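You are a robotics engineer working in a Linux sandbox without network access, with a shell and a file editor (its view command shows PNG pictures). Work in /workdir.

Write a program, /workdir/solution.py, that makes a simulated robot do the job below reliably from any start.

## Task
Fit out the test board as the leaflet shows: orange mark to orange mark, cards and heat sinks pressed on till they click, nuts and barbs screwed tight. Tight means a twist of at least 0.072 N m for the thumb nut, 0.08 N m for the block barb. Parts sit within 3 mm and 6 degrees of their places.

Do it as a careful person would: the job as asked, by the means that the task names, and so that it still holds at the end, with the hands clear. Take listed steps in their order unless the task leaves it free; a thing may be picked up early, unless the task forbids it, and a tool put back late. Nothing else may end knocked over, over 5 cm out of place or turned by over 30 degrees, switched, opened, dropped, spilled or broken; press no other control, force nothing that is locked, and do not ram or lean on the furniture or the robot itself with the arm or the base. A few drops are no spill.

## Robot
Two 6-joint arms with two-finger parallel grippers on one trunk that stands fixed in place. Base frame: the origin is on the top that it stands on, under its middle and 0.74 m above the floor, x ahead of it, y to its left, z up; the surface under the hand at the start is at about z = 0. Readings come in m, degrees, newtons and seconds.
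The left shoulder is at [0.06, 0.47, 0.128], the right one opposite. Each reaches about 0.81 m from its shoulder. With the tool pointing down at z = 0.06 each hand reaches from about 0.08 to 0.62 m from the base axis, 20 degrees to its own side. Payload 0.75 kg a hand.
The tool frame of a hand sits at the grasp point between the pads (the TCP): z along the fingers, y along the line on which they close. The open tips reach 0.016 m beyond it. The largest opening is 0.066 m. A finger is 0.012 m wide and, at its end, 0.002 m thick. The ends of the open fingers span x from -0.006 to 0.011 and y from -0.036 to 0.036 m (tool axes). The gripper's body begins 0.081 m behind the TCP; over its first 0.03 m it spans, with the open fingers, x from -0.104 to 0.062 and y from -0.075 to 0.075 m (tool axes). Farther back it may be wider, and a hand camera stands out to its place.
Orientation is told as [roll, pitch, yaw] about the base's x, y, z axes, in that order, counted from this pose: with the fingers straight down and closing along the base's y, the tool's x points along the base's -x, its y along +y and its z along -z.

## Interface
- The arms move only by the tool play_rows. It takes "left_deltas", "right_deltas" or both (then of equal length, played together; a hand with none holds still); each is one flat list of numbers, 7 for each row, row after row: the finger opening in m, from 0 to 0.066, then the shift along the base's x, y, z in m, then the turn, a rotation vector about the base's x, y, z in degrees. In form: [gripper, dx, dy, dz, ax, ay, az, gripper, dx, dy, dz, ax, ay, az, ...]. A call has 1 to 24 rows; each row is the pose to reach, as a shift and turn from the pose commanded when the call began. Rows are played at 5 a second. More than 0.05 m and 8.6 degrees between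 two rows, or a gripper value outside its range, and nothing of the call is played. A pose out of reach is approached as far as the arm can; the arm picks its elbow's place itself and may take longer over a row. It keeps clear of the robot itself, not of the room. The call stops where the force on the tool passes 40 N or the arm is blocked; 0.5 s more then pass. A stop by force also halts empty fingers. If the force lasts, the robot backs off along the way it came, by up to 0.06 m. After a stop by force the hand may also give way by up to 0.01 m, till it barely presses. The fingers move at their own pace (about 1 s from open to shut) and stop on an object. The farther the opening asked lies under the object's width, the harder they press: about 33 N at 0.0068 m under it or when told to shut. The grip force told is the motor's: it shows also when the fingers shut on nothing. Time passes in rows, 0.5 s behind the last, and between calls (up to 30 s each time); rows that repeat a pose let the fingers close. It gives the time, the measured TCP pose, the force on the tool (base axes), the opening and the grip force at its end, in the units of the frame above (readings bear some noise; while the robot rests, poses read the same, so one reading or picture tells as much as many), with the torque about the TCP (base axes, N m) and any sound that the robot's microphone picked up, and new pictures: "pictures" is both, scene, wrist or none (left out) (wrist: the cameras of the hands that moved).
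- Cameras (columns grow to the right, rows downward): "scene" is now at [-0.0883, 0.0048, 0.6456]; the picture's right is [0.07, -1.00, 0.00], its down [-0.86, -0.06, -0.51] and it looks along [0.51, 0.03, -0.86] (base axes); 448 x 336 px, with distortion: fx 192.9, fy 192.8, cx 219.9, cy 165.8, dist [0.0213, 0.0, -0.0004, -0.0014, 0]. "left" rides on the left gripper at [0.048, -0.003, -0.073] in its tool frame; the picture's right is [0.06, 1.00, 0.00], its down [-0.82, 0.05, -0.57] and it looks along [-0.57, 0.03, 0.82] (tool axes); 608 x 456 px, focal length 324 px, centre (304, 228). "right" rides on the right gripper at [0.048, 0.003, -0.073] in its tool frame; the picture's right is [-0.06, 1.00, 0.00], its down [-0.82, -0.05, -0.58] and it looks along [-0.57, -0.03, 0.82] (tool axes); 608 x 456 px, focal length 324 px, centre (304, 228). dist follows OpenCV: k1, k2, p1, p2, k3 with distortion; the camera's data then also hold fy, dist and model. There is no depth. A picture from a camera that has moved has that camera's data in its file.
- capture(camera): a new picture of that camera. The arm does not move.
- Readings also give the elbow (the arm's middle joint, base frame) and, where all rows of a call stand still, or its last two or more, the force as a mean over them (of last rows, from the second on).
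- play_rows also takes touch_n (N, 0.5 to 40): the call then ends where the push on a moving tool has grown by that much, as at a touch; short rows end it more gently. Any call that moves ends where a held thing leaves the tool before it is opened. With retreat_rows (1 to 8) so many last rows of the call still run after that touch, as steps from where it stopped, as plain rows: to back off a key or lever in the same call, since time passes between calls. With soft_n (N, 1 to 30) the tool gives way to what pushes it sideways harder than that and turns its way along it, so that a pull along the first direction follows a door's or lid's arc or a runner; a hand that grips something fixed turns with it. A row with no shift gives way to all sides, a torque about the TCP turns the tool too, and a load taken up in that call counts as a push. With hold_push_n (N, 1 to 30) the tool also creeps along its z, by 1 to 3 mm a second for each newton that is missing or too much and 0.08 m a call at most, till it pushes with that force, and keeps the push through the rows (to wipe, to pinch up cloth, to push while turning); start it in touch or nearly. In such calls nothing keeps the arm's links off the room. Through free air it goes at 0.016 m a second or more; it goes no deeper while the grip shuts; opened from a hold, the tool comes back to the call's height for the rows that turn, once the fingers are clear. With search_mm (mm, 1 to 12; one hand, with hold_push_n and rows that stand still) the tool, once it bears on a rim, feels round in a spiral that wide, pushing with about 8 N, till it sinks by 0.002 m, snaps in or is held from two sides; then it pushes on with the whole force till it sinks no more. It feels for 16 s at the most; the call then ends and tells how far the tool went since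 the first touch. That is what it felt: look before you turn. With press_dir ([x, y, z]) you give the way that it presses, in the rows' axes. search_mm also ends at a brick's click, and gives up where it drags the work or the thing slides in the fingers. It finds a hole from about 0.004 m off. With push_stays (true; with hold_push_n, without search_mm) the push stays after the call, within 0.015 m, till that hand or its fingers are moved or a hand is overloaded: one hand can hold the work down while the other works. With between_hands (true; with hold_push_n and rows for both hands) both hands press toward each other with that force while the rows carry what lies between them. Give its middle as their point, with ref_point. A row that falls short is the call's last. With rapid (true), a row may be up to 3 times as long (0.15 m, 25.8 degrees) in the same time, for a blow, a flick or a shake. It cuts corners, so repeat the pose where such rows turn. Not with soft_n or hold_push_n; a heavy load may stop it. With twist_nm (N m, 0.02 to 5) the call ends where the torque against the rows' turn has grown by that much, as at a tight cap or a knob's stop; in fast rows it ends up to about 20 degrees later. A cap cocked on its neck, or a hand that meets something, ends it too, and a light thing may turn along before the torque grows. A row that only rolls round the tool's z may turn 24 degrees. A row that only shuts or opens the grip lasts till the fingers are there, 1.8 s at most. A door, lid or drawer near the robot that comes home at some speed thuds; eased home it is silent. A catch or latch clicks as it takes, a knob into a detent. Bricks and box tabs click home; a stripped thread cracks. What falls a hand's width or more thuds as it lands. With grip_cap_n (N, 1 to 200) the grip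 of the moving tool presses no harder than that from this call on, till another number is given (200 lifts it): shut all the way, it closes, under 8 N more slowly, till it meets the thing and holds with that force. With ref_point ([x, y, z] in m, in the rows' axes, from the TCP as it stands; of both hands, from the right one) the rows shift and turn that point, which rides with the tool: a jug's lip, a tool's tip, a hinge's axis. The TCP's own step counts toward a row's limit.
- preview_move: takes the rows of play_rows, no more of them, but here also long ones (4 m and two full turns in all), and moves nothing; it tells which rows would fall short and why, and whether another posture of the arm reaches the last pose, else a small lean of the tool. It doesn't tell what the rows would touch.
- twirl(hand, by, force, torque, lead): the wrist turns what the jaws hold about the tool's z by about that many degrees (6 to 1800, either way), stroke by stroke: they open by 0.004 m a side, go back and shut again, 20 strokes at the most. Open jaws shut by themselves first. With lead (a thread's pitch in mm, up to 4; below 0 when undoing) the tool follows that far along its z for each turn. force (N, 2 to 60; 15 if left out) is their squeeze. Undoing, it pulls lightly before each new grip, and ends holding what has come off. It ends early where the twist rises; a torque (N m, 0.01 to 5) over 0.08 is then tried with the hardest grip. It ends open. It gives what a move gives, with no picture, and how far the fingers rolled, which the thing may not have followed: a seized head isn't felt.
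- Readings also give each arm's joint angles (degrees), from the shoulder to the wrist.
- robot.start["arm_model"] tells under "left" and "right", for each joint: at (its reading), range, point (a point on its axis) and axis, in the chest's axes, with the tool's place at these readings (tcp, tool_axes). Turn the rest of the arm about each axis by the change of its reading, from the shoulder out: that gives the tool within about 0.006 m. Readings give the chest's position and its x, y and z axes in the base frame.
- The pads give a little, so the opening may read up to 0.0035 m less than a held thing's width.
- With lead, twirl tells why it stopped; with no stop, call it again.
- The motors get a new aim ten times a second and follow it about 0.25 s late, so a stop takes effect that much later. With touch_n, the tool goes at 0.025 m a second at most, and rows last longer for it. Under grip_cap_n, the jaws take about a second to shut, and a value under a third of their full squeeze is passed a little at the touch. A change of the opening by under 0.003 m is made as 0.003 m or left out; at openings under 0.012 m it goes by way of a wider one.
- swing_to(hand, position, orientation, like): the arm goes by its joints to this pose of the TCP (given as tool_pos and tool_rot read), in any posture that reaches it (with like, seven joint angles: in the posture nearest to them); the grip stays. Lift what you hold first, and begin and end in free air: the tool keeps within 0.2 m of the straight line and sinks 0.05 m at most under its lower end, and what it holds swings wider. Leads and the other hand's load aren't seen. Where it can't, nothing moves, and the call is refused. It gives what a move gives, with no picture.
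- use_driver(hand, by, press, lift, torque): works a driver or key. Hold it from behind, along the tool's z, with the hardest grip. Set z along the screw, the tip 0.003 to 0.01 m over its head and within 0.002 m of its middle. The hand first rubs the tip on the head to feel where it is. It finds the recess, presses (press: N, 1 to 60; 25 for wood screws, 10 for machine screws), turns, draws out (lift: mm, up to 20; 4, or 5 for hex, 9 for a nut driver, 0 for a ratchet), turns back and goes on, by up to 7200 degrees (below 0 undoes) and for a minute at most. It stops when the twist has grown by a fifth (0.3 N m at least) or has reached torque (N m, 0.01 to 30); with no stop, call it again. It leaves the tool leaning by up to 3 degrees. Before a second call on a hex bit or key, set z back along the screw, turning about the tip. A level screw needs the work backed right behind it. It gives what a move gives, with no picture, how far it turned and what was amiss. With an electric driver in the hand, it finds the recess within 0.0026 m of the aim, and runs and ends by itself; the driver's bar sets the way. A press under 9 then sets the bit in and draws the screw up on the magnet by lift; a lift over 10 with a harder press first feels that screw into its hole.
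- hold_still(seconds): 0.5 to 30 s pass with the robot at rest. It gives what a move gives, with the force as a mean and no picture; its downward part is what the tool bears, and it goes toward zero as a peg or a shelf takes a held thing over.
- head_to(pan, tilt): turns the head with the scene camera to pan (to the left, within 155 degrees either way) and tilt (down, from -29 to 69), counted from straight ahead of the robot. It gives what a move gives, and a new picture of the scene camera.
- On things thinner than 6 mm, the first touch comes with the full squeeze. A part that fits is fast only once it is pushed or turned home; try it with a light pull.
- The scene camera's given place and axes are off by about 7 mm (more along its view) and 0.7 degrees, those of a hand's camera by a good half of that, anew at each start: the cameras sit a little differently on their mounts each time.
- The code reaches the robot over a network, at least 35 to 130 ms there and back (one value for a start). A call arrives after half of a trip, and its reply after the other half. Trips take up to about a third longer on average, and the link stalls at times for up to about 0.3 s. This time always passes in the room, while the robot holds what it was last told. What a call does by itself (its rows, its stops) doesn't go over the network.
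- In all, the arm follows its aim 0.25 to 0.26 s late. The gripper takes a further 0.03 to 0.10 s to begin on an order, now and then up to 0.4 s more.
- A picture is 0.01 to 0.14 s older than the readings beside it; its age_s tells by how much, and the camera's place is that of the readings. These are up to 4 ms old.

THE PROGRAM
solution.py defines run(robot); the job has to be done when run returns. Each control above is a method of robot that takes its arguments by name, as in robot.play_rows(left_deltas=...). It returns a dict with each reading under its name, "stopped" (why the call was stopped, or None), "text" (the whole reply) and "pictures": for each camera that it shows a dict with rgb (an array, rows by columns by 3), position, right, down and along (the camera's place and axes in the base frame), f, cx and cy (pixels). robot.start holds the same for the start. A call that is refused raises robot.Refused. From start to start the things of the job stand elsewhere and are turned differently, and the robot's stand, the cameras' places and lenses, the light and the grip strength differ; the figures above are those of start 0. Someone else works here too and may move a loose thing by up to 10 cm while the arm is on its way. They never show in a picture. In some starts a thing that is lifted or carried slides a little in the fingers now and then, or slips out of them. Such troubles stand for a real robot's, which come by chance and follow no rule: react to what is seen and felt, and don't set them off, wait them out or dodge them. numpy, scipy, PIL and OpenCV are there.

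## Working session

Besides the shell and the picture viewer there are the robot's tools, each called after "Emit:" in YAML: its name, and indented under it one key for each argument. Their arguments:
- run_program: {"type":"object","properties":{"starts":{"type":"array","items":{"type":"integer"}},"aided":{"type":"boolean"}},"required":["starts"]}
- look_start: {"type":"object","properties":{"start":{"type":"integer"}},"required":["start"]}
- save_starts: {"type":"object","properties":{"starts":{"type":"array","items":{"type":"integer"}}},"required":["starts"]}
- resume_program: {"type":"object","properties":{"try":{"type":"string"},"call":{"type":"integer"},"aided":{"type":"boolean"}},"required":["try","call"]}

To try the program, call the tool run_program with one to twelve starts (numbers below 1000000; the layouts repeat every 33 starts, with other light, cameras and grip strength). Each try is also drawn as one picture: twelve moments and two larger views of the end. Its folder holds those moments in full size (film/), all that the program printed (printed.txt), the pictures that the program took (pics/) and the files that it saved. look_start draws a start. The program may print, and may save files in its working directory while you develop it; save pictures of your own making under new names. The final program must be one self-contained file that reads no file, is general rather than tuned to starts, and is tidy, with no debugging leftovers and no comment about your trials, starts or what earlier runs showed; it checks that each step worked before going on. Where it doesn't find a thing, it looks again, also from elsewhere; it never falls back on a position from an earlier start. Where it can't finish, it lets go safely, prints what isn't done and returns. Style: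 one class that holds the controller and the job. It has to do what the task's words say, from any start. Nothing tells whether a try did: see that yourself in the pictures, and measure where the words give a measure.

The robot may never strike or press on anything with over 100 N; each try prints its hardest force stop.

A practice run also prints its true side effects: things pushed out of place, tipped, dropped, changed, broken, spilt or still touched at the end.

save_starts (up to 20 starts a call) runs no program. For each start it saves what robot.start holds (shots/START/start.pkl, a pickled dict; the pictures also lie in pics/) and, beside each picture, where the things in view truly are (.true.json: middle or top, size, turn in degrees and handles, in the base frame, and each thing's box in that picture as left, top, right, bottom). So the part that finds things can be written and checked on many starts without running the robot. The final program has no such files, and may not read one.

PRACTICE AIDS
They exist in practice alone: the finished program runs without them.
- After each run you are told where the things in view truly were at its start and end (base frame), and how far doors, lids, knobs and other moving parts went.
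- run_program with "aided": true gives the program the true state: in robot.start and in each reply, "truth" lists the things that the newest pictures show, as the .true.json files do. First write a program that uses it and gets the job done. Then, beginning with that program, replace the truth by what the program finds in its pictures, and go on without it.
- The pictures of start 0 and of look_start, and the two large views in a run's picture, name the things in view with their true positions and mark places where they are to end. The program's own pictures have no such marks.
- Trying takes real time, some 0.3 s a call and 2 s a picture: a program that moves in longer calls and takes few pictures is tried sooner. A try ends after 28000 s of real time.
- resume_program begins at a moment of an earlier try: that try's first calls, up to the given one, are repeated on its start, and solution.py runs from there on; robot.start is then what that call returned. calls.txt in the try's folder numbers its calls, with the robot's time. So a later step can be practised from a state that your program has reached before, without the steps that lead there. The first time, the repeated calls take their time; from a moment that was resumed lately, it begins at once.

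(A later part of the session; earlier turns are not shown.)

```bash
cd /workdir; cut -c1-330 runs/014_start0/out.txt
```

```text
saved w/at90.pk 90 calls 291 s real 36.2 s cpu, t None
[('mounting spring', 1), ('thumb nut', 1)]
===== processor
  94 examined 0.74 0.99 [0.0 0.0 0.0 | 0.0 0.0 0.0] 0.02 right 0 processor at [ -60.1 -208.1   15.8] up [-0.    0.01  1.  ] true [ -60. -208.   16.] yaw 0.0 tilt 0
  97 stand-off [-0.0 -0.1 0.7 | 0.1 -0.3 0.0] 0.76 
  99 arrived [1.0 0.8 0.2 | -0.0 -0.0 0.2] 
 101 settled [1.9 -0.0 1.1 | -0.0 0.4 0.0] 
 103 closed -0.60 9.00 
     104 play_rows stopped in row 3 (right hand): the held thing left the tool; the commanded pose is now the measured one | stopped: stopped in row 3 (right hand): the held thing left the tool; the commanded pose is now the measured one
SETBACK stopped in row 3 (right hand): the held thing left the tool; the commanded pose is now the measured one
saved w/at109.pk 109 calls 330 s real 36.8 s cpu, t 183.5
===== water block
 114 examined 0.46 0.96 [0.0 0.0 0.5 | 0.0 0.0 0.0] 0.01 right 0 water block at [ 113.2 -261.    13.9] up [0. 0. 1.] true [ 113. -261.   14.] yaw -174.0 tilt 0
 117 stand-off [0.0 0.2 0.3 | -0.2 -0.1 0.1] 0.47 
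 119 arrived [0.7 1.0 0.0 | 0.3 -0.0 0.1] 
 121 settled [-1.7 -0.0 0.0 | -0.0 -0.3 -0.0] 
 123 closed 1.40 33.00 
 125 grip [0.1 0.0 0.8 | 0.3 -0.4 0.1] 0.43 [-1.7 0.0 0.8 | 0.3 -0.7 0.1] 
 129 grip [0.1 -0.0 -0.2 | -0.0 0.1 0.1] 0.43 [-1.5 0.0 0.6 | 0.3 -0.6 0.1] 
 129 hover [-1.9 1.4 31.4 | -0.5 0.3 0.1] F [ 5.3 11.  -3.3] w 53.6 
      stray [0.4 -0.1 0.0 | 0.0 -0.0 -0.0]
 130 lower [1.5 -1.4 30.5 | -0.2 0.2 -0.1] F [ 5.7 11.6 -2.5] w 53.6 
 134 settled [0.8 -1.0 25.7 | 0.1 0.2 0.0] F [ 1.9  5.9 -1.6] w 53.6 
saved w/at134.pk 134 calls 382 s real 37.6 s cpu, t 213.7
 135 probe [0.2 -0.9 25.2 | -0.1 -0.1 -0.2] F [-2.6 -5.4 -3.7] w 53.6 
 136 grip [-0.0 -0.0 0.0 | 0.0 0.0 0.0] 0.42 [-1.5 0.0 0.6 | 0.3 -0.6 0.1] 
 136 peek seen [-0.1 -0.5 25.1 | -0.1 -0.1 -0.2] F [-2.6 -5.4 -3.7] w 53.6 
       true [ 0. -1. 61.] yaw -90.0 tilt 0 stray change [-0.3 0.4 -0.1 | -0.0 0.0 0.0]
 138 grip [-0.0 -0.0 0.0 | 0.2 -0.1 -0.0] 0.40 [-1.6 -0.0 0.7 | 0.5 -0.7 0.1] 
 138 hover [-0.2 2.4 45.3 | 0.5 -0.3 -0.1] F [-2.7 -4.  -4.6] w 53.6 
      stray [0.2 0.2 0.1 | 0.0 -0.0 -0.0]
 139 lower [0.5 -0.9 26.0 | 0.1 -0.0 -0.1] F [-0.8  0.6 -0.8] w 53.6 
 143 settled [-1.1 0.3 27.1 | 0.1 0.2 -0.1] F [ 7.4 12.1 -2.3] w 53.6 
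saved w/at143.pk 143 calls 401 s real 37.7 s cpu, t 221.6
 144 probe [0.4 -0.4 24.5 | 0.0 -0.1 0.2] F [-0.2 -0.3 -2. ] w 53.6 
 145 down [0.5 -0.9 3.2 | 0.6 -0.3 -0.2] F [ 1.4  3.5 -1. ] w 53.6 
 146 grip [0.0 0.0 -0.0 | -0.3 -0.1 -0.1] 0.41 [-1.5 0.0 0.6 | 0.1 -0.8 -0.0] 
 146 peek seen [0.3 -1.1 3.1 | 0.6 0.0 -0.0] F [ 1.4  3.5 -1. ] w 53.6 
       true [ 0. -1. 38.] yaw -90.0 tilt 0 stray change [-0.2 -0.2 -0.1 | -0.0 -0.0 0.1]
 156 verified [-0.2 -0.8 0.5 | -0.2 -0.1 0.1] 0.44 water block at [ 0.   0.  35.7] up [0. 0. 1.] true [ 0. -1. 36.] yaw -90.0 tilt 0
saved w/at156.pk 156 calls 425 s real 38.1 s cpu, t None
===== mounting spring
 162 examined 0.58 0.98 [0.0 0.0 -0.4 | 0.0 0.0 0.0] 0.19 right 0 mounting spring at [-133.6 -160.3    9. ] up [ 0.   -0.01  1.  ] true [-134. -160.    9.] yaw 48.0 tilt 0
 165 stand-off [0.5 -0.0 -0.6 | 1.8 -1.4 0.2] 0.49 
 167 arrived [1.9 -0.2 -0.3 | -0.3 -0.1 -0.4] 
 169 settled [-2.3 0.0 -1.1 | -0.0 -0.1 0.0] 
 171 closed -0.80 33.20 
 173 grip [-0.3 -0.1 -0.8 | 0.1 -1.0 -0.0] 0.47 [-2.6 -0.1 -1.9 | 0.1 -1.0 -0.0] 
 176 grip [0.0 0.1 0.0 | -0.4 1.5 -0.1] 0.35 [-2.6 0.0 -1.9 | -0.3 0.4 -0.1] 
 176 slid? [0.6 0.3 -2.3 | -1.5 -2.2 -0.0] 0.38 
 176 hover [-0.4 2.2 33.6 | 0.6 1.5 0.3] F [0.4 0.7 2.5] w 11.2 
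      stray [0.0 0.2 0.1 | 0.0 0.0 0.0]
 177 lower [-0.4 -0.4 25.3 | -0.5 -0.1 -0.0] F [ 6.1  8.6 -0.5] w 11.2 
 181 settled [-1.8 0.8 32.7 | 0.2 -0.0 -0.1] F [-2.9 -6.5 -1.9] w 11.2 
saved w/at181.pk 181 calls 472 s real 39.1 s cpu, t 260.9
 182 probe [1.5 0.6 22.7 | 0.2 -0.1 0.0] F [0.6 1.4 2.6] w 11.2 
 183 grip [-0.2 -0.0 0.3 | -0.2 0.1 0.1] 0.37 [-2.7 -0.0 -1.6 | -0.5 0.5 -0.1] 
 183 peek seen [1.4 0.3 22.3 | 0.4 -0.0 -0.1] F [0.6 1.4 2.6] w 11.2 
       true [ 45. -40.  62.] yaw 45.0 tilt 1 stray change [-0.2 -0.3 -0.2 | -0.0 -0.0 -0.0]
 185 grip [-0.3 0.2 0.5 | -0.5 -0.1 -0.1] 0.36 [-2.9 0.2 -1.3 | -0.8 0.4 -0.2] 
 185 hover [0.7 1.1 32.7 | 0.3 -0.2 -0.0] F [ 0.8  1.  -3.2] w 11.2 
      stray [0.0 -0.1 -0.2 | -0.0 0.0 -0.0]
 186 lower [-0.4 -0.6 26.3 | 0.0 -0.0 -0.0] F [2.2 2.7 2.1] w 11.2 
 190 settled [-0.0 1.8 27.2 | 0.4 -0.2 0.1] F [5.3 7.8 0.7] w 11.2 
saved w/at190.pk 190 calls 489 s real 39.2 s cpu, t 269.5
 191 probe [0.7 -0.8 20.6 | 0.0 -0.2 -0.0] F [2.8 4.  2. ] w 11.2 
 192 down [0.9 -0.7 -1.3 | 0.1 -0.3 -0.1] F [0.1 1.3 3.8] w 11.2 
 193 grip [-0.1 -0.1 -0.1 | 0.4 -0.0 0.0] 0.38 [-3.0 0.0 -1.4 | -0.4 0.3 -0.2] 
 193 peek seen [1.1 -0.7 -1.0 | -0.3 -0.3 -0.1] F [0.1 1.3 3.8] w 11.2 
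       true [ 43. -41.  39.] yaw 45.0 tilt 1 stray change [0.0 0.1 0.2 | 0.0 0.0 0.0]
 202 verified [-0.3 -0.3 0.8 | 4.6 0.2 -0.6] 0.43 mounting spring at [ 44.  -40.   38.4] up [0. 0. 1.] true [ 44. -41.  39.] yaw 45.0 tilt 0
saved w/at202.pk 202 calls 513 s real 39.6 s cpu, t None
===== mounting spring
 206 examined 0.56 0.99 [0.0 0.0 -0.0 | 0.0 0.0 0.0] 1.53 right 190 mounting spring at [-153.5  -60.7    9. ] up [-0.01  0.    1.  ] true [-153.  -61.    9.] yaw 117.0 tilt 0
 209 stand-off [0.1 -0.1 1.1 | 0.1 -0.1 -0.0] 0.77 
 211 arrived [1.0 0.8 1.5 | 0.2 -0.0 0.3] 
 213 settled [0.1 0.0 -1.8 | 0.0 -0.0 -0.0] 
 215 closed -0.80 32.70 
 217 grip [-0.3 -0.1 0.1 | 0.4 0.3 0.1] 0.56 [-0.2 -0.1 -1.7 | 0.4 0.3 0.1] 
 220 grip [0.1 0.0 -0.4 | -0.3 0.0 -0.1] 0.68 [-0.1 -0.0 -2.0 | 0.1 0.3 0.0] 
 220 hover [-5.3 -0.3 27.7 | -0.5 0.2 0.5] F [ 8.3 11.6  0.9] w 11.2 
      stray [0.0 -0.1 -0.2 | 0.0 -0.0 -0.0]
 221 lower [1.7 -0.4 28.0 | 0.2 -0.3 0.1] F [-0.3 -0.7 -0.5] w 11.2 
 225 settled [4.5 2.0 25.7 | 0.6 -0.3 -0.2] F [4.  4.9 2.9] w 11.2 
saved w/at225.pk 225 calls 560 s real 40.3 s cpu, t 306.3
 226 probe [-0.8 -0.7 20.3 | -0.1 -0.1 0.0] F [10.1 13.1  0.4] w 11.2 
 227 down [0.0 -1.1 2.9 | 0.2 -0.3 -0.1] F [2.5 6.5 2.2] w 11.2 
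 228 grip [0.0 -0.0 -0.1 | -0.1 -0.4 -0.1] 0.64 [-0.1 -0.0 -2.1 | -0.0 -0.1 -0.1] 
 228 peek seen [-0.1 -0.9 3.2 | -0.1 -0.6 -0.0] F [2.5 6.5 2.2] w 11.2 
       true [44. 39. 40.] yaw 83.0 tilt 1 stray change [-0.2 0.2 0.2 | 0.0 0.0 0.0]
 237 verified [0.1 -0.4 0.7 | 0.7 -4.7 -0.3] 0.52 mounting spring at [44.  40.  38.4] up [0. 0. 1.] true [43. 39. 39.] yaw 84.0 tilt 0
saved w/at237.pk 237 calls 590 s real 40.6 s cpu, t None
===== thumb nut
 241 examined 0.54 1.00 [0.0 0.0 0.3 | 0.0 0.0 0.0] 4.60 right 191 thumb nut at [-234.5 -250.     8. ] up [-0.01 -0.    1.  ] true [-234. -250.    8.] yaw 89.0 tilt 0
 244 stand-off [-0.1 -0.3 0.1 | -0.9 0.5 0.4] 0.62 
 246 arrived [0.9 0.1 0.7 | 0.2 -0.3 0.3] 
 248 settled [-0.8 -0.0 -0.7 | 0.0 -0.1 0.0] 
 250 closed -0.90 33.20 
 252 grip [-1.0 0.0 1.5 | -0.1 3.9 -0.1] 0.50 [-1.7 0.0 0.8 | -0.1 3.8 -0.1] 
 254 grip [-0.1 -0.0 0.3 | 0.1 1.1 0.2] 0.54 [-1.9 0.0 1.1 | 0.0 4.9 0.1] 
 256 put [1.1 0.7 -1.0 | 0.2 -0.4 -0.0] 
 264 examined 0.53 1.02 [0.0 0.0 0.2 | 0.0 0.0 0.0] 0.00 right 1 thumb nut at [ 101.2 -352.8    8. ] up [-0.01 -0.    1.  ] true [ 101. -353.    8.] yaw -102.0 tilt 0
 267 stand-off [0.8 0.0 -2.7 | -0.5 2.4 -0.0] 0.66 
 269 arrived [-1.3 -0.7 -0.9 | 0.1 0.1 0.1] 
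 271 settled [-0.4 0.0 -0.4 | 0.0 -0.3 -0.0] 
 273 closed -2.10 32.90 
 275 grip [-0.0 -0.0 -0.7 | -1.0 1.5 0.0] 0.55 [-0.5 -0.0 -1.1 | -1.0 1.1 0.0] 
 278 grip [0.1 0.2 -0.3 | 1.1 0.2 -0.0] 0.52 [-0.4 0.1 -1.4 | 0.1 1.3 -0.0] 
 278 hover [1.7 0.0 17.2 | -0.7 -1.2 -0.2] F [1.3 0.8 2.2] w 15.5 
      stray [0.2 -0.1 0.2 | 0.0 -0.0 0.0]
 279 lower [2.8 -2.1 12.3 | -0.1 0.2 -0.1] F [0.5 1.6 2.2] w 15.5 
 283 settled [0.4 0.2 12.0 | 0.1 0.1 -0.1] F [0.2 0.8 2.3] w 15.5 
saved w/at283.pk 283 calls 694 s real 43.0 s cpu, t 377.1
 284 probe [0.4 -0.1 5.4 | -0.3 0.0 -0.0] F [1.  1.5 8. ] w 15.5 
 285 down [0.6 -0.1 5.3 | 0.1 -0.4 -0.1] F [ 0.3 -1.5 17.5] w 15.5 
 286 grip [-0.0 -0.1 -0.9 | 0.1 -3.0 0.0] 0.47 [-0.4 -0.0 -2.3 | 0.2 -1.6 0.0] 
 286 peek seen [0.2 -0.2 6.3 | 2.7 -1.9 -0.1] F [ 0.3 -1.5 17.5] w 15.5 
       true [ 44. -40.  60.] yaw -53.0 tilt 0 stray change [-0.4 -0.1 0.1 | 0.0 -0.0 0.0]
 287 pressed [0.5 -0.1 5.4 | 0.0 -0.3 -0.1] F [-0.1 -1.4 11.7] w 15.5 
saved w/at287.pk 287 calls 705 s real 43.1 s cpu, t 382.5
     288 twirl fingers rolled: 342.0|strokes: 8|stopped: the arm has no room for the strokes | stopped: the arm has no room for the strokes
 288 twirled [0.4 0.1 -3.7 | 0.6 2.7 -156.1] F [-0.4 -0.2 -0.3] w 13.9 
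       true [ 44. -40.  59.] yaw -23.0 tilt 0 {'stopped': 'the arm has no room for the strokes', 't': 437.3, 'head pan, tilt': [0.0, 58.0], 'fingers rolled': 342.0, 'strokes': 8}
 298 verified [0.0 0.1 6.3 | -2.7 -3.9 -0.0] 0.47 thumb nut at [ 44. -40.  53.] up [0. 0. 1.] true [ 44. -40.  59.] yaw -26.0 tilt 0
saved w/at298.pk 298 calls 804 s real 43.4 s cpu, t None
===== thumb nut
 302 examined 0.73 1.12 [0.0 0.0 0.3 | 0.0 0.0 0.0] 4.54 right 191 thumb nut at [-166.7 -122.9    8. ] up [0.01 0.01 1.  ] true [-167. -123.    8.] yaw 3.0 tilt 0
 305 stand-off [0.1 0.2 -1.2 | -0.5 -0.0 -0.0] 0.85 
 307 arrived [0.5 -0.1 0.4 | 0.3 0.1 0.2] 
 307 settled [-0.3 0.0 -0.6 | -0.0 0.2 -0.0] 
 309 closed -1.80 33.30 
 311 grip [-0.0 0.0 0.1 | 0.0 1.0 0.1] 0.69 [-0.3 0.0 -0.5 | 0.0 1.2 0.1] 
 313 grip [-0.3 0.1 0.6 | 0.0 1.5 -0.1] 0.53 [-0.5 0.1 0.2 | 0.1 2.7 0.0] 
 313 slid? [-1.6 -0.0 2.0 | -0.1 -2.1 0.0] 0.59 
 315 put [0.2 0.4 -2.0 | 0.3 0.0 0.1] 
 323 examined 0.50 1.00 [0.0 0.0 -0.7 | 0.0 0.0 0.0] 0.04 right 23 thumb nut at [ 154.7 -203.8    8. ] up [-0. -0.  1.] true [ 154. -204.    8.] yaw 0.0 tilt 0
 326 stand-off [0.3 0.1 -1.6 | -0.8 2.4 -0.6] 0.63 
 328 arrived [-0.8 -1.0 -1.4 | -0.3 0.3 0.4] 
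 330 settled [0.3 -0.0 -0.5 | -0.0 -0.1 0.0] 
 332 closed -0.90 33.30 
 334 grip [-0.7 0.0 -0.8 | 1.1 2.1 -0.0] 0.55 [-0.4 0.0 -1.3 | 1.1 2.0 -0.0] 
 337 grip [0.3 0.0 -0.5 | 0.2 0.4 0.0] 0.48 [-0.1 0.1 -1.8 | 1.3 2.3 -0.0] 
 337 hover [0.7 0.1 21.4 | -0.4 -0.1 0.3] F [0.4 0.2 1.8] w 16.7 
      stray [-0.1 0.1 0.1 | -0.1 -0.0 0.0]
 338 lower [-1.1 -0.4 13.0 | 0.0 -0.1 -0.2] F [0.  0.6 2. ] w 16.7 
 342 settled [0.3 1.1 11.3 | 0.4 -0.1 0.3] F [ 2.7  6.5 -1. ] w 16.7 
saved w/at342.pk 342 calls 894 s real 46.1 s cpu, t 497.9
 343 probe [0.2 0.3 5.9 | -0.0 -0.4 0.4] F [1.6 2.4 6. ] w 16.7 
 344 down [0.3 0.2 5.7 | 0.4 -0.5 0.3] F [-0.9 -3.1 16.8] w 16.7 
 345 grip [-0.2 -0.0 -0.2 | 0.2 2.6 0.2] 0.53 [-0.3 0.0 -2.0 | 1.5 5.0 0.2] 
 345 peek seen [0.2 0.2 6.0 | -2.1 0.0 0.1] F [-0.9 -3.1 16.8] w 16.7 
       true [-44. -40.  60.] yaw 78.0 tilt 0 stray change [-0.2 -0.2 0.1 | 0.1 0.0 0.0]
 346 pressed [0.2 0.2 5.8 | 0.4 -0.4 0.3] F [-1.2 -1.8 12.1] w 16.7 
saved w/at346.pk 346 calls 906 s real 46.2 s cpu, t 503.3
     347 twirl fingers rolled: 360.0|strokes: 7  
 347 twirled [-0.8 1.1 6.6 | -1.0 0.4 1.0] F [-0.3 -0.9  0.5] w 65.7 
       true [-44. -40.  59.] yaw 98.0 tilt 0 {'stopped': None, 't': 581.3, 'head pan, tilt': [0.0, 58.0], 'fingers rolled': 360.0, 'strokes': 7}
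     349 twirl fingers rolled: 760.0|strokes: 7  
 349 twirled [0.1 -0.3 4.8 | -3.3 5.3 -156.2] F [-1.  -0.2 -0.9] w 45.9 
       true [-44. -40.  58.] yaw 64.0 tilt 0 {'stopped': None, 't': 645.0, 'head pan, tilt': [0.0, 58.0], 'fingers rolled': 760.0, 'strokes': 7}
     351 twirl fingers rolled: 832.0|strokes: 6  
 351 twirled [0.1 -0.0 0.2 | -3.6 5.4 -163.2] F [-1.7 -2.5 -0.9] w 47.1 
       true [-44. -40.  56.] yaw -40.0 tilt 0 {'stopped': None, 't': 714.4, 'head pan, tilt': [0.0, 58.0], 'fingers rolled': 832.0, 'strokes': 6}
     353 twirl fingers rolled: 257.0|strokes: 4|stopped: the twist at the wrist rose to the torque asked for | stopped: the twist at the wrist rose to the torque asked for
 353 twirled [0.7 0.4 -0.5 | -2.0 1.7 -22.3] F [0.8 2.8 0.3] w 48.0 
       true [-44. -40.  55.] yaw 78.0 tilt 0 {'stopped': 'the twist at the wrist rose to the torque asked for', 't': 757.0, 'head pan, tilt': [0.0, 58.0], 'fingers rolled': 257.0, 'strokes': 4}
 363 verified [-0.4 0.6 1.7 | 4.4 0.9 0.6] 0.50 thumb nut at [-44. -40.  53.] up [0. 0. 1.] true [-44. -40.  55.] yaw 78.0 tilt 0
saved w/at363.pk 363 calls 1282 s real 47.0 s cpu, t None
===== block barb
 367 examined 0.19 0.68 [0.0 0.0 0.0 | 0.0 0.0 0.0] inf left 0 block barb at [  13.4 -287.9   12.3] up [-0.37  0.    0.93] true [  14. -299.   14.] yaw -47.0 tilt 90
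SETBACK no grasp gets the block barb fitted
saved w/at371.pk 371 calls 1293 s real 48.0 s cpu, t 774.7
saved state.pkl 371 calls 1293 s real 48.0 s cpu, t 774.7
```

```bash
cd /workdir && grep -v -E "^saved|stray \[| grip \[|arrived|slid\?| lower | hover " runs/014_start4/out.txt | cut -c1-300; echo; echo XXXXXXXX 10; grep -v -E "^saved|stray \[| grip \[|arrived|slid\?| lower | hover " runs/014_start10/out.txt | cut -c1-300
```

```text
[('mounting spring', 1)]
===== long heat sink
 107 examined 0.40 0.93 [0.0 0.0 0.0 | 0.0 0.0 0.0] inf left 0 long heat sink at [ 46.  444.3   6.2] up [0.2  0.1  0.97] true [ 45. 444.   7.] yaw 133.0 tilt 0
SETBACK no grasp gets the long heat sink fitted
===== square heat sink
 115 examined 0.43 0.87 [0.0 0.0 -0.2 | 0.0 0.0 0.0] 5.19 left 46 square heat sink at [-196.7  236.8    7.6] up [ 0. -0.  1.] true [-198.  236.    8.] yaw -66.0 tilt 0
 118 stand-off [-1.4 -1.2 -1.7 | -0.3 7.0 -0.4] 0.54 
 122 settled [-1.1 0.0 0.2 | 0.0 -0.2 -0.0] 
 124 closed -1.20 33.20 
 130 put [0.2 -0.7 -0.7 | -0.6 0.0 0.2] 
 138 examined 0.81 0.91 [0.0 0.0 -0.3 | 0.0 0.0 0.0] 0.39 left 4 square heat sink at [-32.2 341.2   7.6] up [0. 0. 1.] true [-33. 341.   8.] yaw -23.0 tilt 0
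 141 stand-off [0.0 0.1 0.2 | 0.3 -0.2 -0.0] 0.70 
 145 settled [-1.9 0.0 -0.2 | 0.0 -0.2 -0.0] 
 147 closed -1.20 33.00 
 158 settled [1.2 0.4 10.5 | -0.1 -0.1 0.2] F [ 5.1 -6.4  0.5] w 30.8 
 159 probe [-0.1 -0.6 5.2 | -0.3 -0.0 -0.1] F [ 1.2 -0.6  3.4] w 30.8 
 160 down [0.4 -0.9 1.5 | -0.4 -0.2 0.0] F [ 2.1 -0.8 11.8] w 30.8 
 161 peek seen [0.5 -0.5 1.6 | -0.3 -0.1 0.0] F [ 2.1 -0.8 11.8] w 30.8 
       true [ 92. -48.  25.] yaw 90.0 tilt 0 stray change [0.1 0.3 -0.0 | -0.0 0.0 0.0]
 162 pressed 12 [0.3 -1.0 1.4 | -0.6 -0.2 -0.0] F [-0.1  2.1 14.1] w 30.8 
 163 peek seen [0.6 -0.8 1.7 | -0.2 -0.4 -0.0] F [-0.1  2.1 14.1] w 30.8 
       true [ 92. -48.  25.] yaw 90.0 tilt 0 stray change [0.2 0.2 0.1 | -0.0 -0.0 -0.0]
     164 play_rows heard: snap  
 164 pressed 22 [0.2 -1.1 -0.3 | -1.2 -0.4 -0.1] F [-7.4 10.8 23.4] w 30.8 
 165 peek seen [0.3 -0.8 0.4 | 0.4 -0.6 -0.0] F [-7.4 10.8 23.4] w 30.8 
       true [ 92. -48.  24.] yaw 90.0 tilt 0 stray change [0.1 0.1 0.3 | 0.0 -0.0 0.0]
     166 play_rows stops so far: 1, the hardest at 42 N|stopped in row 11 (left hand): the force on the tool passed its limit at 42 N (the readings are from after the stop); the commanded pose is now the measured one | stopped: stopped in row 11 (left hand): the force on the tool passed its limit at
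 166 pressed 30 [0.5 -3.5 -3.7 | -1.8 -0.7 -0.1] F [ 1.5 -1.6  0. ] w 30.8 
 167 peek seen [0.5 -0.5 0.5 | 0.4 -0.8 -0.0] F [ 1.5 -1.6  0. ] w 30.8 
       true [ 92. -48.  24.] yaw 90.0 tilt 0 stray change [0.1 0.1 0.2 | 0.0 -0.0 0.0]
     168 play_rows stops so far: 1, the hardest at 42 N  
     169 play_rows stops so far: 1, the hardest at 42 N  
     170 play_rows stops so far: 1, the hardest at 42 N  
     172 play_rows stops so far: 1, the hardest at 42 N  
     173 play_rows stops so far: 1, the hardest at 42 N  
     175 play_rows stops so far: 1, the hardest at 42 N  
 176 verified [-0.1 -0.0 0.3 | -0.0 0.2 0.0] 0.66 square heat sink at [ 92. -48.  24.] up [0. 0. 1.] true [ 92. -48.  24.] yaw 90.0 tilt 0
===== narrow heat sink
     177 play_rows stops so far: 1, the hardest at 42 N  
     179 play_rows stops so far: 1, the hardest at 42 N  
 180 examined 0.57 0.94 [0.0 0.0 -0.4 | 0.0 0.0 0.0] 5.19 left 38 narrow heat sink at [-58.  483.    7.1] up [-1.   -0.    0.01] true [-58. 483.   7.] yaw 52.0 tilt 90
     181 play_rows stops so far: 1, the hardest at 42 N  
     182 play_rows stops so far: 1, the hardest at 42 N  
 183 stand-off [-0.2 -0.2 -0.0 | 0.1 -0.1 0.0] 0.49 
     184 play_rows stops so far: 1, the hardest at 42 N  
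     185 play_rows stops so far: 1, the hardest at 42 N  
     186 play_rows stops so far: 1, the hardest at 42 N  
     187 play_rows stops so far: 1, the hardest at 42 N  
 187 settled [-1.2 0.0 -0.9 | -0.0 -0.8 0.0] 
     188 play_rows stops so far: 1, the hardest at 42 N  
     189 play_rows stops so far: 1, the hardest at 42 N  
 189 closed -1.20 33.30 
     190 play_rows stops so far: 1, the hardest at 42 N  
     192 play_rows stops so far: 1, the hardest at 42 N  
     194 play_rows stops so far: 1, the hardest at 42 N  
     195 play_rows stops so far: 1, the hardest at 42 N  
 195 put [-1.3 -1.1 0.2 | -0.4 0.1 -0.1] 
     196 play_rows stops so far: 1, the hardest at 42 N  
     197 play_rows stops so far: 1, the hardest at 42 N  
     198 play_rows stops so far: 1, the hardest at 42 N  
     199 play_rows stops so far: 1, the hardest at 42 N  
     200 play_rows stops so far: 1, the hardest at 42 N  
     202 play_rows stops so far: 1, the hardest at 42 N  
 203 examined 0.78 1.05 [0.0 0.0 0.6 | 0.0 0.0 0.0] 0.14 left 0 narrow heat sink at [ 10.6 352.1  10. ] up [0.01 0.   1.  ] true [ 10. 352.  10.] yaw -25.0 tilt 0
     204 play_rows stops so far: 1, the hardest at 42 N  
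     205 play_rows stops so far: 1, the hardest at 42 N  
 206 stand-off [-0.2 0.3 0.4 | -0.3 0.7 0.0] 0.72 
     207 play_rows stops so far: 1, the hardest at 42 N  
     208 play_rows stops so far: 1, the hardest at 42 N  
     209 play_rows stops so far: 1, the hardest at 42 N  
     210 play_rows stops so far: 1, the hardest at 42 N  
 210 settled [-2.1 -0.0 -2.8 | 0.0 -0.6 0.0] 
     211 play_rows stops so far: 1, the hardest at 42 N  
     212 play_rows stops so far: 1, the hardest at 42 N  
 212 closed -1.30 33.00 
     213 play_rows stops so far: 1, the hardest at 42 N  
     215 play_rows stops so far: 1, the hardest at 42 N  
     216 play_rows stops so far: 1, the hardest at 42 N  
     218 play_rows stops so far: 1, the hardest at 42 N  
     219 play_rows stops so far: 1, the hardest at 42 N  
     220 play_rows stops so far: 1, the hardest at 42 N  
     221 play_rows stops so far: 1, the hardest at 42 N  
     222 play_rows stops so far: 1, the hardest at 42 N  
 222 settled [-1.0 0.9 10.7 | 0.3 0.2 -0.4] F [-0.2  0.1 -2.5] w 12.7 
     223 play_rows stops so far: 1, the hardest at 42 N  
 223 probe [0.3 -1.3 6.7 | -0.4 -0.1 0.5] F [ 0.4 -0.2  7.1] w 12.7 
 224 peek seen [0.2 -1.5 6.6 | -0.8 -0.3 0.6] F [ 0.4 -0.2  7.1] w 12.7 
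       true [-68.  -1.  33.] yaw -90.0 tilt 1 stray change [-0.1 -0.0 0.1 | -0.0 0.0 0.0]
     225 play_rows stops so far: 1, the hardest at 42 N  
     227 play_rows stops so far: 1, the hardest at 42 N  
     228 play_rows stops so far: 1, the hardest at 42 N  
     229 play_rows stops so far: 1, the hardest at 42 N  
     230 play_rows stops so far: 1, the hardest at 42 N  
     231 play_rows stops so far: 1, the hardest at 42 N  
 231 settled [0.0 -0.8 12.1 | 0.1 -0.2 0.2] F [ 2.1 -5.7 -0.2] w 12.7 
     232 play_rows stops so far: 1, the hardest at 42 N  
 232 probe [-0.7 0.3 5.7 | -0.3 -0.1 0.1] F [ 0.7 -1.5  7.9] w 12.7 
     233 play_rows stops so far: 1, the hardest at 42 N  
 233 down [-0.1 -0.1 1.5 | -0.7 -0.1 -0.0] F [ 1.  -2.3 13.7] w 12.7 
 234 peek seen [0.1 0.0 2.0 | 0.1 -0.5 -0.0] F [ 1.  -2.3 13.7] w 12.7 
       true [-68.   0.  28.] yaw -90.0 tilt 1 stray change [0.1 0.2 0.2 | 0.0 -0.0 0.0]
     235 play_rows stops so far: 1, the hardest at 42 N  
 235 pressed 12 [-0.1 -0.3 1.5 | -0.8 -0.2 -0.0] F [ 0.5 -1.2 14. ] w 12.7 
 236 peek seen [0.1 -0.2 2.0 | 0.1 -0.6 -0.0] F [ 0.5 -1.2 14. ] w 12.7 
       true [-68.   0.  28.] yaw -90.0 tilt 1 stray change [0.1 0.2 0.3 | 0.0 -0.1 0.0]
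     237 play_rows heard: snap|stops so far: 1, the hardest at 42 N  
 237 pressed 22 [-0.4 -0.4 0.5 | -1.1 -0.2 -0.0] F [-1.6  5.7 22.6] w 12.7 
 238 peek seen [-0.2 -0.1 0.8 | 0.6 -0.1 0.1] F [-1.6  5.7 22.6] w 12.7 
       true [-68.   0.  27.] yaw -90.0 tilt 0 stray change [0.1 0.2 0.2 | 0.0 -0.0 0.0]
     239 play_rows stops so far: 1, the hardest at 42 N  
 239 pressed 30 [-0.1 -1.6 -2.7 | -1.8 -0.3 0.0] F [-5.5 12.4 31.5] w 12.9 
 240 peek seen [0.5 -0.2 0.4 | 0.6 -1.0 0.2] F [-5.5 12.4 31.5] w 12.9 
       true [-68.   0.  27.] yaw -90.0 tilt 0 stray change [0.3 0.2 0.3 | -0.0 -0.0 0.0]
     241 play_rows stops so far: 1, the hardest at 42 N  
     242 play_rows stops so far: 1, the hardest at 42 N  
     243 play_rows stops so far: 1, the hardest at 42 N  
     245 play_rows stops so far: 1, the hardest at 42 N  
     246 play_rows stops so far: 1, the hardest at 42 N  
     248 play_rows stops so far: 1, the hardest at 42 N  
 249 verified [-0.1 -0.1 0.5 | 0.2 0.1 -0.0] 0.58 narrow heat sink at [-68.    0.   26.5] up [0. 0. 1.] true [-68.   0.  27.] yaw -90.0 tilt 0
===== memory stick
     250 play_rows stops so far: 1, the hardest at 42 N  
     252 play_rows stops so far: 1, the hardest at 42 N  
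 253 examined 0.58 0.91 [0.0 0.0 -0.2 | 0.0 0.0 0.0] 0.00 left 0 memory stick at [ -7.7 251.5  22.2] up [-0.    0.04  1.  ] true [ -8. 251.  22.] yaw -90.0 tilt 0
     254 play_rows stops so far: 1, the hardest at 42 N  
     255 play_rows stops so far: 1, the hardest at 42 N  
 256 stand-off [-0.5 -0.1 1.7 | -0.0 -0.2 -0.3] 0.51 
     257 play_rows stops so far: 1, the hardest at 42 N  
     258 play_rows stops so far: 1, the hardest at 42 N  
     259 play_rows stops so far: 1, the hardest at 42 N  
     260 play_rows stops so far: 1, the hardest at 42 N  
 260 settled [0.7 0.0 0.3 | 0.0 -0.1 -0.0] 
     261 play_rows stops so far: 1, the hardest at 42 N  
     262 play_rows stops so far: 1, the hardest at 42 N  
 262 closed -0.90 32.90 
     263 play_rows stops so far: 1, the hardest at 42 N  
     265 play_rows stops so far: 1, the hardest at 42 N  
     266 play_rows stops so far: 1, the hardest at 42 N  
     268 play_rows stops so far: 1, the hardest at 42 N  
     269 play_rows stops so far: 1, the hardest at 42 N  
     270 play_rows stops so far: 1, the hardest at 42 N  
     271 play_rows stops so far: 1, the hardest at 42 N  
     272 play_rows stops so far: 1, the hardest at 42 N  
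 272 settled [-1.2 -0.9 16.7 | -0.0 0.1 -0.5] F [ 2.1 -2.8 -0.4] w 5.9 
     273 play_rows stops so far: 1, the hardest at 42 N  
 273 probe [0.9 -0.0 10.1 | 0.2 -0.4 0.1] F [ 1.3 -1.1  3.6] w 5.9 
     274 play_rows stops so far: 1, the hardest at 42 N  
 274 down [1.1 -1.3 4.5 | -0.5 -0.5 0.2] F [-1.   1.7 16.3] w 5.9 
 275 peek seen [1.5 -1.4 4.2 | -0.6 -0.9 0.1] F [-1.   1.7 16.3] w 5.9 
       true [ 0. 77. 38.] yaw -90.0 tilt 1 stray change [0.2 -0.0 0.1 | -0.1 0.0 -0.0]
     276 play_rows stops so far: 1, the hardest at 42 N  
 276 pressed 12 [1.2 -1.2 4.4 | -0.5 -0.6 0.2] F [-1.6  0.8 14.3] w 5.9 
 277 peek seen [1.5 -1.3 4.3 | -0.6 -0.7 0.1] F [-1.6  0.8 14.3] w 5.9 
       true [ 0. 77. 38.] yaw -90.0 tilt 1 stray change [0.2 -0.1 0.1 | -0.1 0.0 -0.0]
     278 play_rows heard: snap|stops so far: 1, the hardest at 42 N  
 278 pressed 22 [0.5 -1.1 0.6 | -0.7 -0.6 0.2] F [-3.8  5.6 21.6] w 5.9 
 279 peek seen [1.0 -1.0 0.8 | -0.6 -2.0 0.0] F [-3.8  5.6 21.6] w 5.9 
       true [ 0. 78. 35.] yaw -90.0 tilt 1 stray change [0.1 0.1 0.0 | -0.0 -0.0 -0.0]
     280 play_rows stops so far: 1, the hardest at 42 N  
 280 pressed 30 [3.6 -1.0 -10.0 | -1.3 -0.9 0.1] F [-7.  10.6 28.7] w 5.9 
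 281 peek seen [3.2 -0.6 -9.2 | -1.9 -1.0 0.0] F [-7.  10.6 28.7] w 5.9 
       true [ 0. 78. 35.] yaw -90.0 tilt 0 stray change [0.2 0.2 0.2 | -0.0 -0.0 -0.1]
     282 play_rows stops so far: 2, the hardest at 42 N|stopped in row 1 (left hand): the force on the tool passed its limit at 40 N (the readings are from after the stop); the commanded pose is now the measured one | stopped: stopped in row 1 (left hand): the force on the tool passed its limit at 4
     283 play_rows stops so far: 2, the hardest at 42 N  
     284 play_rows stops so far: 2, the hardest at 42 N  
     286 play_rows stops so far: 2, the hardest at 42 N  
     287 play_rows stops so far: 2, the hardest at 42 N  
     289 play_rows stops so far: 2, the hardest at 42 N  
 290 verified [0.4 0.2 1.3 | 2.4 -0.7 -0.0] 0.56 memory stick at [ 0. 78. 34.] up [0. 0. 1.] true [ 0. 78. 35.] yaw -90.0 tilt 1
===== memory stick
     291 play_rows stops so far: 2, the hardest at 42 N  
     293 play_rows stops so far: 2, the hardest at 42 N  
 294 examined 0.57 0.95 [0.0 0.0 -0.2 | 0.0 0.0 0.0] 0.01 left 1 memory stick at [ -8.6 219.1  22.6] up [ 0.01 -0.01  1.  ] true [ -8. 219.  22.] yaw 90.0 tilt 0
     295 play_rows stops so far: 2, the hardest at 42 N  
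     296 play_rows stops so far: 2, the hardest at 42 N  
 297 stand-off [-0.2 -0.6 1.2 | 0.1 -0.4 0.3] 0.54 
     298 play_rows stops so far: 2, the hardest at 42 N  
     299 play_rows stops so far: 2, the hardest at 42 N  
     300 play_rows stops so far: 2, the hardest at 42 N  
     301 play_rows stops so far: 2, the hardest at 42 N  
 301 settled [-0.2 0.0 0.5 | -0.0 -0.1 0.0] 
     302 play_rows stops so far: 2, the hardest at 42 N  
     303 play_rows stops so far: 2, the hardest at 42 N  
 303 closed -0.90 32.70 
     304 play_rows stops so far: 2, the hardest at 42 N  
     306 play_rows stops so far: 2, the hardest at 42 N  
     307 play_rows stops so far: 2, the hardest at 42 N  
     309 play_rows stops so far: 2, the hardest at 42 N  
     310 play_rows stops so far: 2, the hardest at 42 N  
     311 play_rows stops so far: 2, the hardest at 42 N  
     312 play_rows stops so far: 2, the hardest at 42 N  
     313 play_rows stops so far: 2, the hardest at 42 N  
 313 settled [-0.8 1.1 17.0 | 0.4 0.2 0.0] F [ 2.6 -1.9 -2.3] w 5.9 
     314 play_rows stops so far: 2, the hardest at 42 N  
 314 probe [0.3 -0.9 11.0 | -0.3 -0.3 -0.1] F [0.  0.9 2. ] w 5.9 
     315 play_rows stops so far: 2, the hardest at 42 N  
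 315 down [0.5 -1.5 5.5 | -0.7 -0.6 -0.5] F [-4.5  5.4 18.1] w 5.9 
 316 peek seen [1.1 -1.6 5.6 | 0.1 -1.5 -0.9] F [-4.5  5.4 18.1] w 5.9 
       true [ -1. 101.  39.] yaw -91.0 tilt 4 stray change [0.2 -0.0 -0.1 | -0.0 -0.0 0.0]
     317 play_rows stops so far: 2, the hardest at 42 N  
 317 pressed 12 [0.5 -1.4 5.4 | -0.7 -0.6 -0.5] F [-5.   5.  12.9] w 5.9 
 318 peek seen [1.1 -1.5 5.6 | 0.1 -1.5 -0.9] F [-5.   5.  12.9] w 5.9 
       true [ -1. 101.  39.] yaw -91.0 tilt 4 stray change [0.2 -0.0 -0.1 | -0.0 -0.0 0.0]
     319 play_rows heard: snap|stops so far: 2, the hardest at 42 N  
 319 pressed 22 [2.3 -0.7 -0.0 | -1.0 -0.7 -0.1] F [-6.6  7.1 24.7] w 5.9 
 320 peek seen [2.8 -0.8 1.1 | -0.3 0.6 -0.0] F [-6.6  7.1 24.7] w 5.9 
       true [  0. 102.  35.] yaw -90.0 tilt 1 stray change [0.2 -0.0 -0.1 | -0.0 -0.0 0.0]
     321 play_rows stops so far: 2, the hardest at 42 N  
 321 pressed 30 [5.4 -0.7 -10.3 | -1.6 -1.3 -0.0] F [-7.  11.6 29.3] w 6.0 
 322 peek seen [1.1 -1.3 -5.4 | -0.1 -4.1 0.3] F [-7.  11.6 29.3] w 6.0 
       true [  0. 102.  35.] yaw -90.0 tilt 1 stray change [0.2 -0.0 -0.1 | -0.0 -0.0 0.0]
     323 play_rows stops so far: 2, the hardest at 42 N  
     324 play_rows stops so far: 2, the hardest at 42 N  
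     325 play_rows stops so far: 2, the hardest at 42 N  
     327 play_rows stops so far: 2, the hardest at 42 N  
     328 play_rows stops so far: 2, the hardest at 42 N  
     330 play_rows stops so far: 2, the hardest at 42 N  
 331 verified [0.4 0.4 1.2 | -1.6 0.4 0.0] 0.54 memory stick at [  0. 102.  34.] up [0. 0. 1.] true [  0. 102.  35.] yaw -90.0 tilt 1
===== graphics card
     332 play_rows stops so far: 2, the hardest at 42 N  
     334 play_rows stops so far: 2, the hardest at 42 N  
 335 examined 0.63 0.94 [0.0 0.0 -0.6 | 0.0 0.0 0.0] 0.04 left 0 graphics card at [122.8 260.2  35.8] up [0.02 0.   1.  ] true [124. 260.  36.] yaw -90.0 tilt 4
     336 play_rows stops so far: 2, the hardest at 42 N  
     337 play_rows stops so far: 2, the hardest at 42 N  
 338 stand-off [-0.1 -1.3 0.5 | -0.5 -0.1 -0.2] 0.71 
     339 play_rows stops so far: 2, the hardest at 42 N  
     340 play_rows stops so far: 2, the hardest at 42 N  
     341 play_rows stops so far: 2, the hardest at 42 N  
     342 play_rows stops so far: 2, the hardest at 42 N  
 342 settled [0.8 0.0 0.8 | -0.0 -0.1 0.0] 
     343 play_rows stops so far: 2, the hardest at 42 N  
     344 play_rows stops so far: 2, the hardest at 42 N  
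 344 closed -0.20 33.00 
     345 play_rows stops so far: 2, the hardest at 42 N|stopped in row 5 (left hand): the held thing left the tool; the commanded pose is now the measured one | stopped: stopped in row 5 (left hand): the held thing left the tool; the commanded pose is now the measured one
SETBACK stopped in row 5 (left hand): the held thing left the tool; the commanded pose is now the measured one
     346 play_rows stops so far: 2, the hardest at 42 N  
     347 play_rows stops so far: 2, the hardest at 42 N  
     348 play_rows stops so far: 2, the hardest at 42 N  
     349 play_rows stops so far: 2, the hardest at 42 N  
     350 play_rows stops so far: 2, the hardest at 42 N  

XXXXXXXX 10
[('mounting spring', 2)]
===== memory stick
  94 examined 0.54 0.94 [0.0 0.0 0.4 | 0.0 0.0 0.0] 0.02 left 0 memory stick at [ -7.5 187.   21.9] up [-0.  0.  1.] true [ -8. 187.  22.] yaw -90.0 tilt 0
  97 stand-off [-0.6 -0.2 0.9 | 0.0 -0.1 -0.0] 0.59 
 101 settled [0.7 -0.0 -0.5 | 0.0 -0.2 -0.0] 
 103 closed -1.20 33.40 
 113 settled [-0.2 -1.9 17.9 | -0.1 -0.1 -0.3] F [-2.2  4.4 -0.7] w 5.6 
 114 probe [0.5 0.4 10.0 | 0.1 0.0 -0.2] F [-0.8 -0.5  5.1] w 5.6 
 115 down [0.3 -1.0 5.4 | -0.5 -0.4 0.0] F [-3.1  5.  23.3] w 6.0 
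 116 peek seen [-0.5 -1.6 6.6 | 0.5 1.3 0.4] F [-3.1  5.  23.3] w 6.0 
       true [ 0. 77. 39.] yaw -90.0 tilt 2 stray change [0.0 -0.4 -0.0 | -0.0 0.0 0.0]
 117 pressed 12 [0.3 -0.8 5.3 | -0.5 -0.5 0.1] F [-1.9  3.4 13.7] w 5.6 
 118 peek seen [0.9 -1.3 4.7 | -0.5 -0.7 -0.1] F [-1.9  3.4 13.7] w 5.6 
       true [ 0. 77. 39.] yaw -90.0 tilt 1 stray change [0.0 -0.3 0.0 | 0.0 0.0 -0.0]
     119 play_rows heard: snap  
 119 pressed 22 [0.1 -0.2 1.0 | -0.4 -0.5 -0.0] F [-4.5  6.6 22.9] w 6.0 
 120 peek seen [0.9 -0.7 0.6 | -0.2 -1.0 -0.1] F [-4.5  6.6 22.9] w 6.0 
       true [ 0. 77. 35.] yaw -90.0 tilt 2 stray change [0.1 -0.3 0.0 | 0.0 0.0 0.0]
 121 pressed 30 [1.9 -0.0 -5.5 | -0.9 -0.8 0.0] F [-6.1 10.8 30.2] w 6.0 
 122 peek seen [0.6 -0.4 -3.3 | -0.6 1.3 0.3] F [-6.1 10.8 30.2] w 6.0 
       true [ 0. 77. 35.] yaw -90.0 tilt 2 stray change [-0.0 -0.3 0.3 | 0.0 0.0 0.0]
 131 verified [0.3 0.5 1.3 | 7.4 -0.5 0.1] 0.54 memory stick at [ 0. 78. 34.] up [0. 0. 1.] true [ 0. 77. 35.] yaw -90.0 tilt 3
===== long heat sink
 135 examined 0.43 0.98 [0.0 0.0 0.0 | 0.0 0.0 0.0] inf left 0 long heat sink at [ -5.4 471.1   6.7] up [0.29 0.02 0.96] true [ -7. 478.   7.] yaw 40.0 tilt 0
SETBACK no grasp gets the long heat sink fitted
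===== square heat sink
 144 examined 0.81 0.91 [0.0 0.0 0.3 | 0.0 0.0 0.0] 0.01 left 0 square heat sink at [212.  287.3   7.6] up [ 0.01 -0.    1.  ] true [212. 287.   8.] yaw -132.0 tilt 0
 147 stand-off [0.2 -0.2 -0.2 | 0.2 0.1 -0.0] 0.02 
SETBACK the square heat sink is not where it was
===== narrow heat sink
 156 examined 0.54 0.99 [0.0 0.0 -0.4 | 0.0 0.0 0.0] inf left 0 narrow heat sink at [-212.3    8.8    7. ] up [-1. -0.  0.] true [-212.    9.    7.] yaw -89.0 tilt 90
SETBACK no grasp gets the narrow heat sink fitted
===== graphics card
 164 examined 0.73 0.88 [0.0 0.0 0.0 | 0.0 0.0 0.0] 6.26 left 60 graphics card at [-254.3  218.8    8.4] up [ 1.  0. -0.] 
 167 stand-off [-0.1 -0.1 -0.2 | 0.2 -0.2 0.0] 0.88 
 171 settled [0.4 -0.0 -1.6 | 0.0 -0.5 0.0] 
 173 closed -2.00 33.00 
 181 stand-off [1.1 0.4 -2.6 | 0.2 0.4 0.0] 0.81 
 185 settled [-1.3 0.0 -0.0 | -0.0 -0.0 0.0] 
 187 closed -0.50 33.10 
 200 settled [1.9 1.1 32.3 | 0.9 -0.4 -0.4] F [-4.4 -5.5  0.3] w 16.0 
 201 probe [-0.2 -1.0 2.1 | -0.1 0.3 -0.0] F [ 1.2  0.2 -0.5] w 16.0 
     202 play_rows heard: snap  
 202 down [-0.0 -1.7 -0.5 | 0.5 0.1 -0.3] F [-1.5 -4.5  3.8] w 16.0 
 203 peek seen [-0.3 -2.1 -0.4 | 1.2 0.1 -0.3] F [-1.5 -4.5  3.8] w 16.0 
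       true [126.  10.  49.] yaw -90.0 tilt 0 stray change [-0.2 0.1 0.2 | 0.0 -0.0 0.0]
 204 pressed 12 [0.2 -1.8 -0.7 | 0.9 -0.2 -0.3] F [-1.7 -7.2 12. ] w 16.0 
 205 peek seen [0.1 -1.6 -0.3 | 1.5 0.0 -0.3] F [-1.7 -7.2 12. ] w 16.0 
       true [126.  10.  49.] yaw -90.0 tilt 0 stray change [-0.1 0.1 0.1 | 0.0 -0.0 0.0]
 206 pressed 22 [0.5 -1.6 -0.9 | 1.6 -0.5 -0.4] F [-10.2 -19.9  23.2] w 16.0 
 207 peek seen [0.2 -1.1 -0.3 | 1.2 -0.2 -0.2] F [-10.2 -19.9  23.2] w 16.0 
       true [126.  10.  49.] yaw -90.0 tilt 0 stray change [-0.2 0.3 0.2 | -0.0 -0.0 0.0]
     208 play_rows stops so far: 1, the hardest at 43 N|stopped in row 20 (right hand): the force on the tool passed its limit at 43 N (the readings are from after the stop); the commanded pose is now the measured one | stopped: stopped in row 20 (right hand): the force on the tool passed its limit 
 208 pressed 30 [0.6 5.0 -6.6 | 3.5 -1.2 -0.4] F [1.5 2.4 2.1] w 16.4 
 209 peek seen [0.4 9.7 0.4 | 0.8 -0.5 -0.2] F [1.5 2.4 2.1] w 16.4 
       true [126.  10.  49.] yaw -90.0 tilt 0 stray change [-0.1 0.1 0.1 | 0.0 -0.0 0.0]
     210 play_rows stops so far: 1, the hardest at 43 N  
     211 play_rows stops so far: 1, the hardest at 43 N  
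     212 play_rows stops so far: 1, the hardest at 43 N  
     214 play_rows stops so far: 1, the hardest at 43 N  
     215 play_rows stops so far: 1, the hardest at 43 N  
     217 play_rows stops so far: 1, the hardest at 43 N  
 218 verified [0.8 0.5 0.4 | 0.2 -1.3 -0.2] 0.62 graphics card at [126.6  10.   48. ] up [0. 0. 1.] true [126.  10.  49.] yaw -90.0 tilt 0
```

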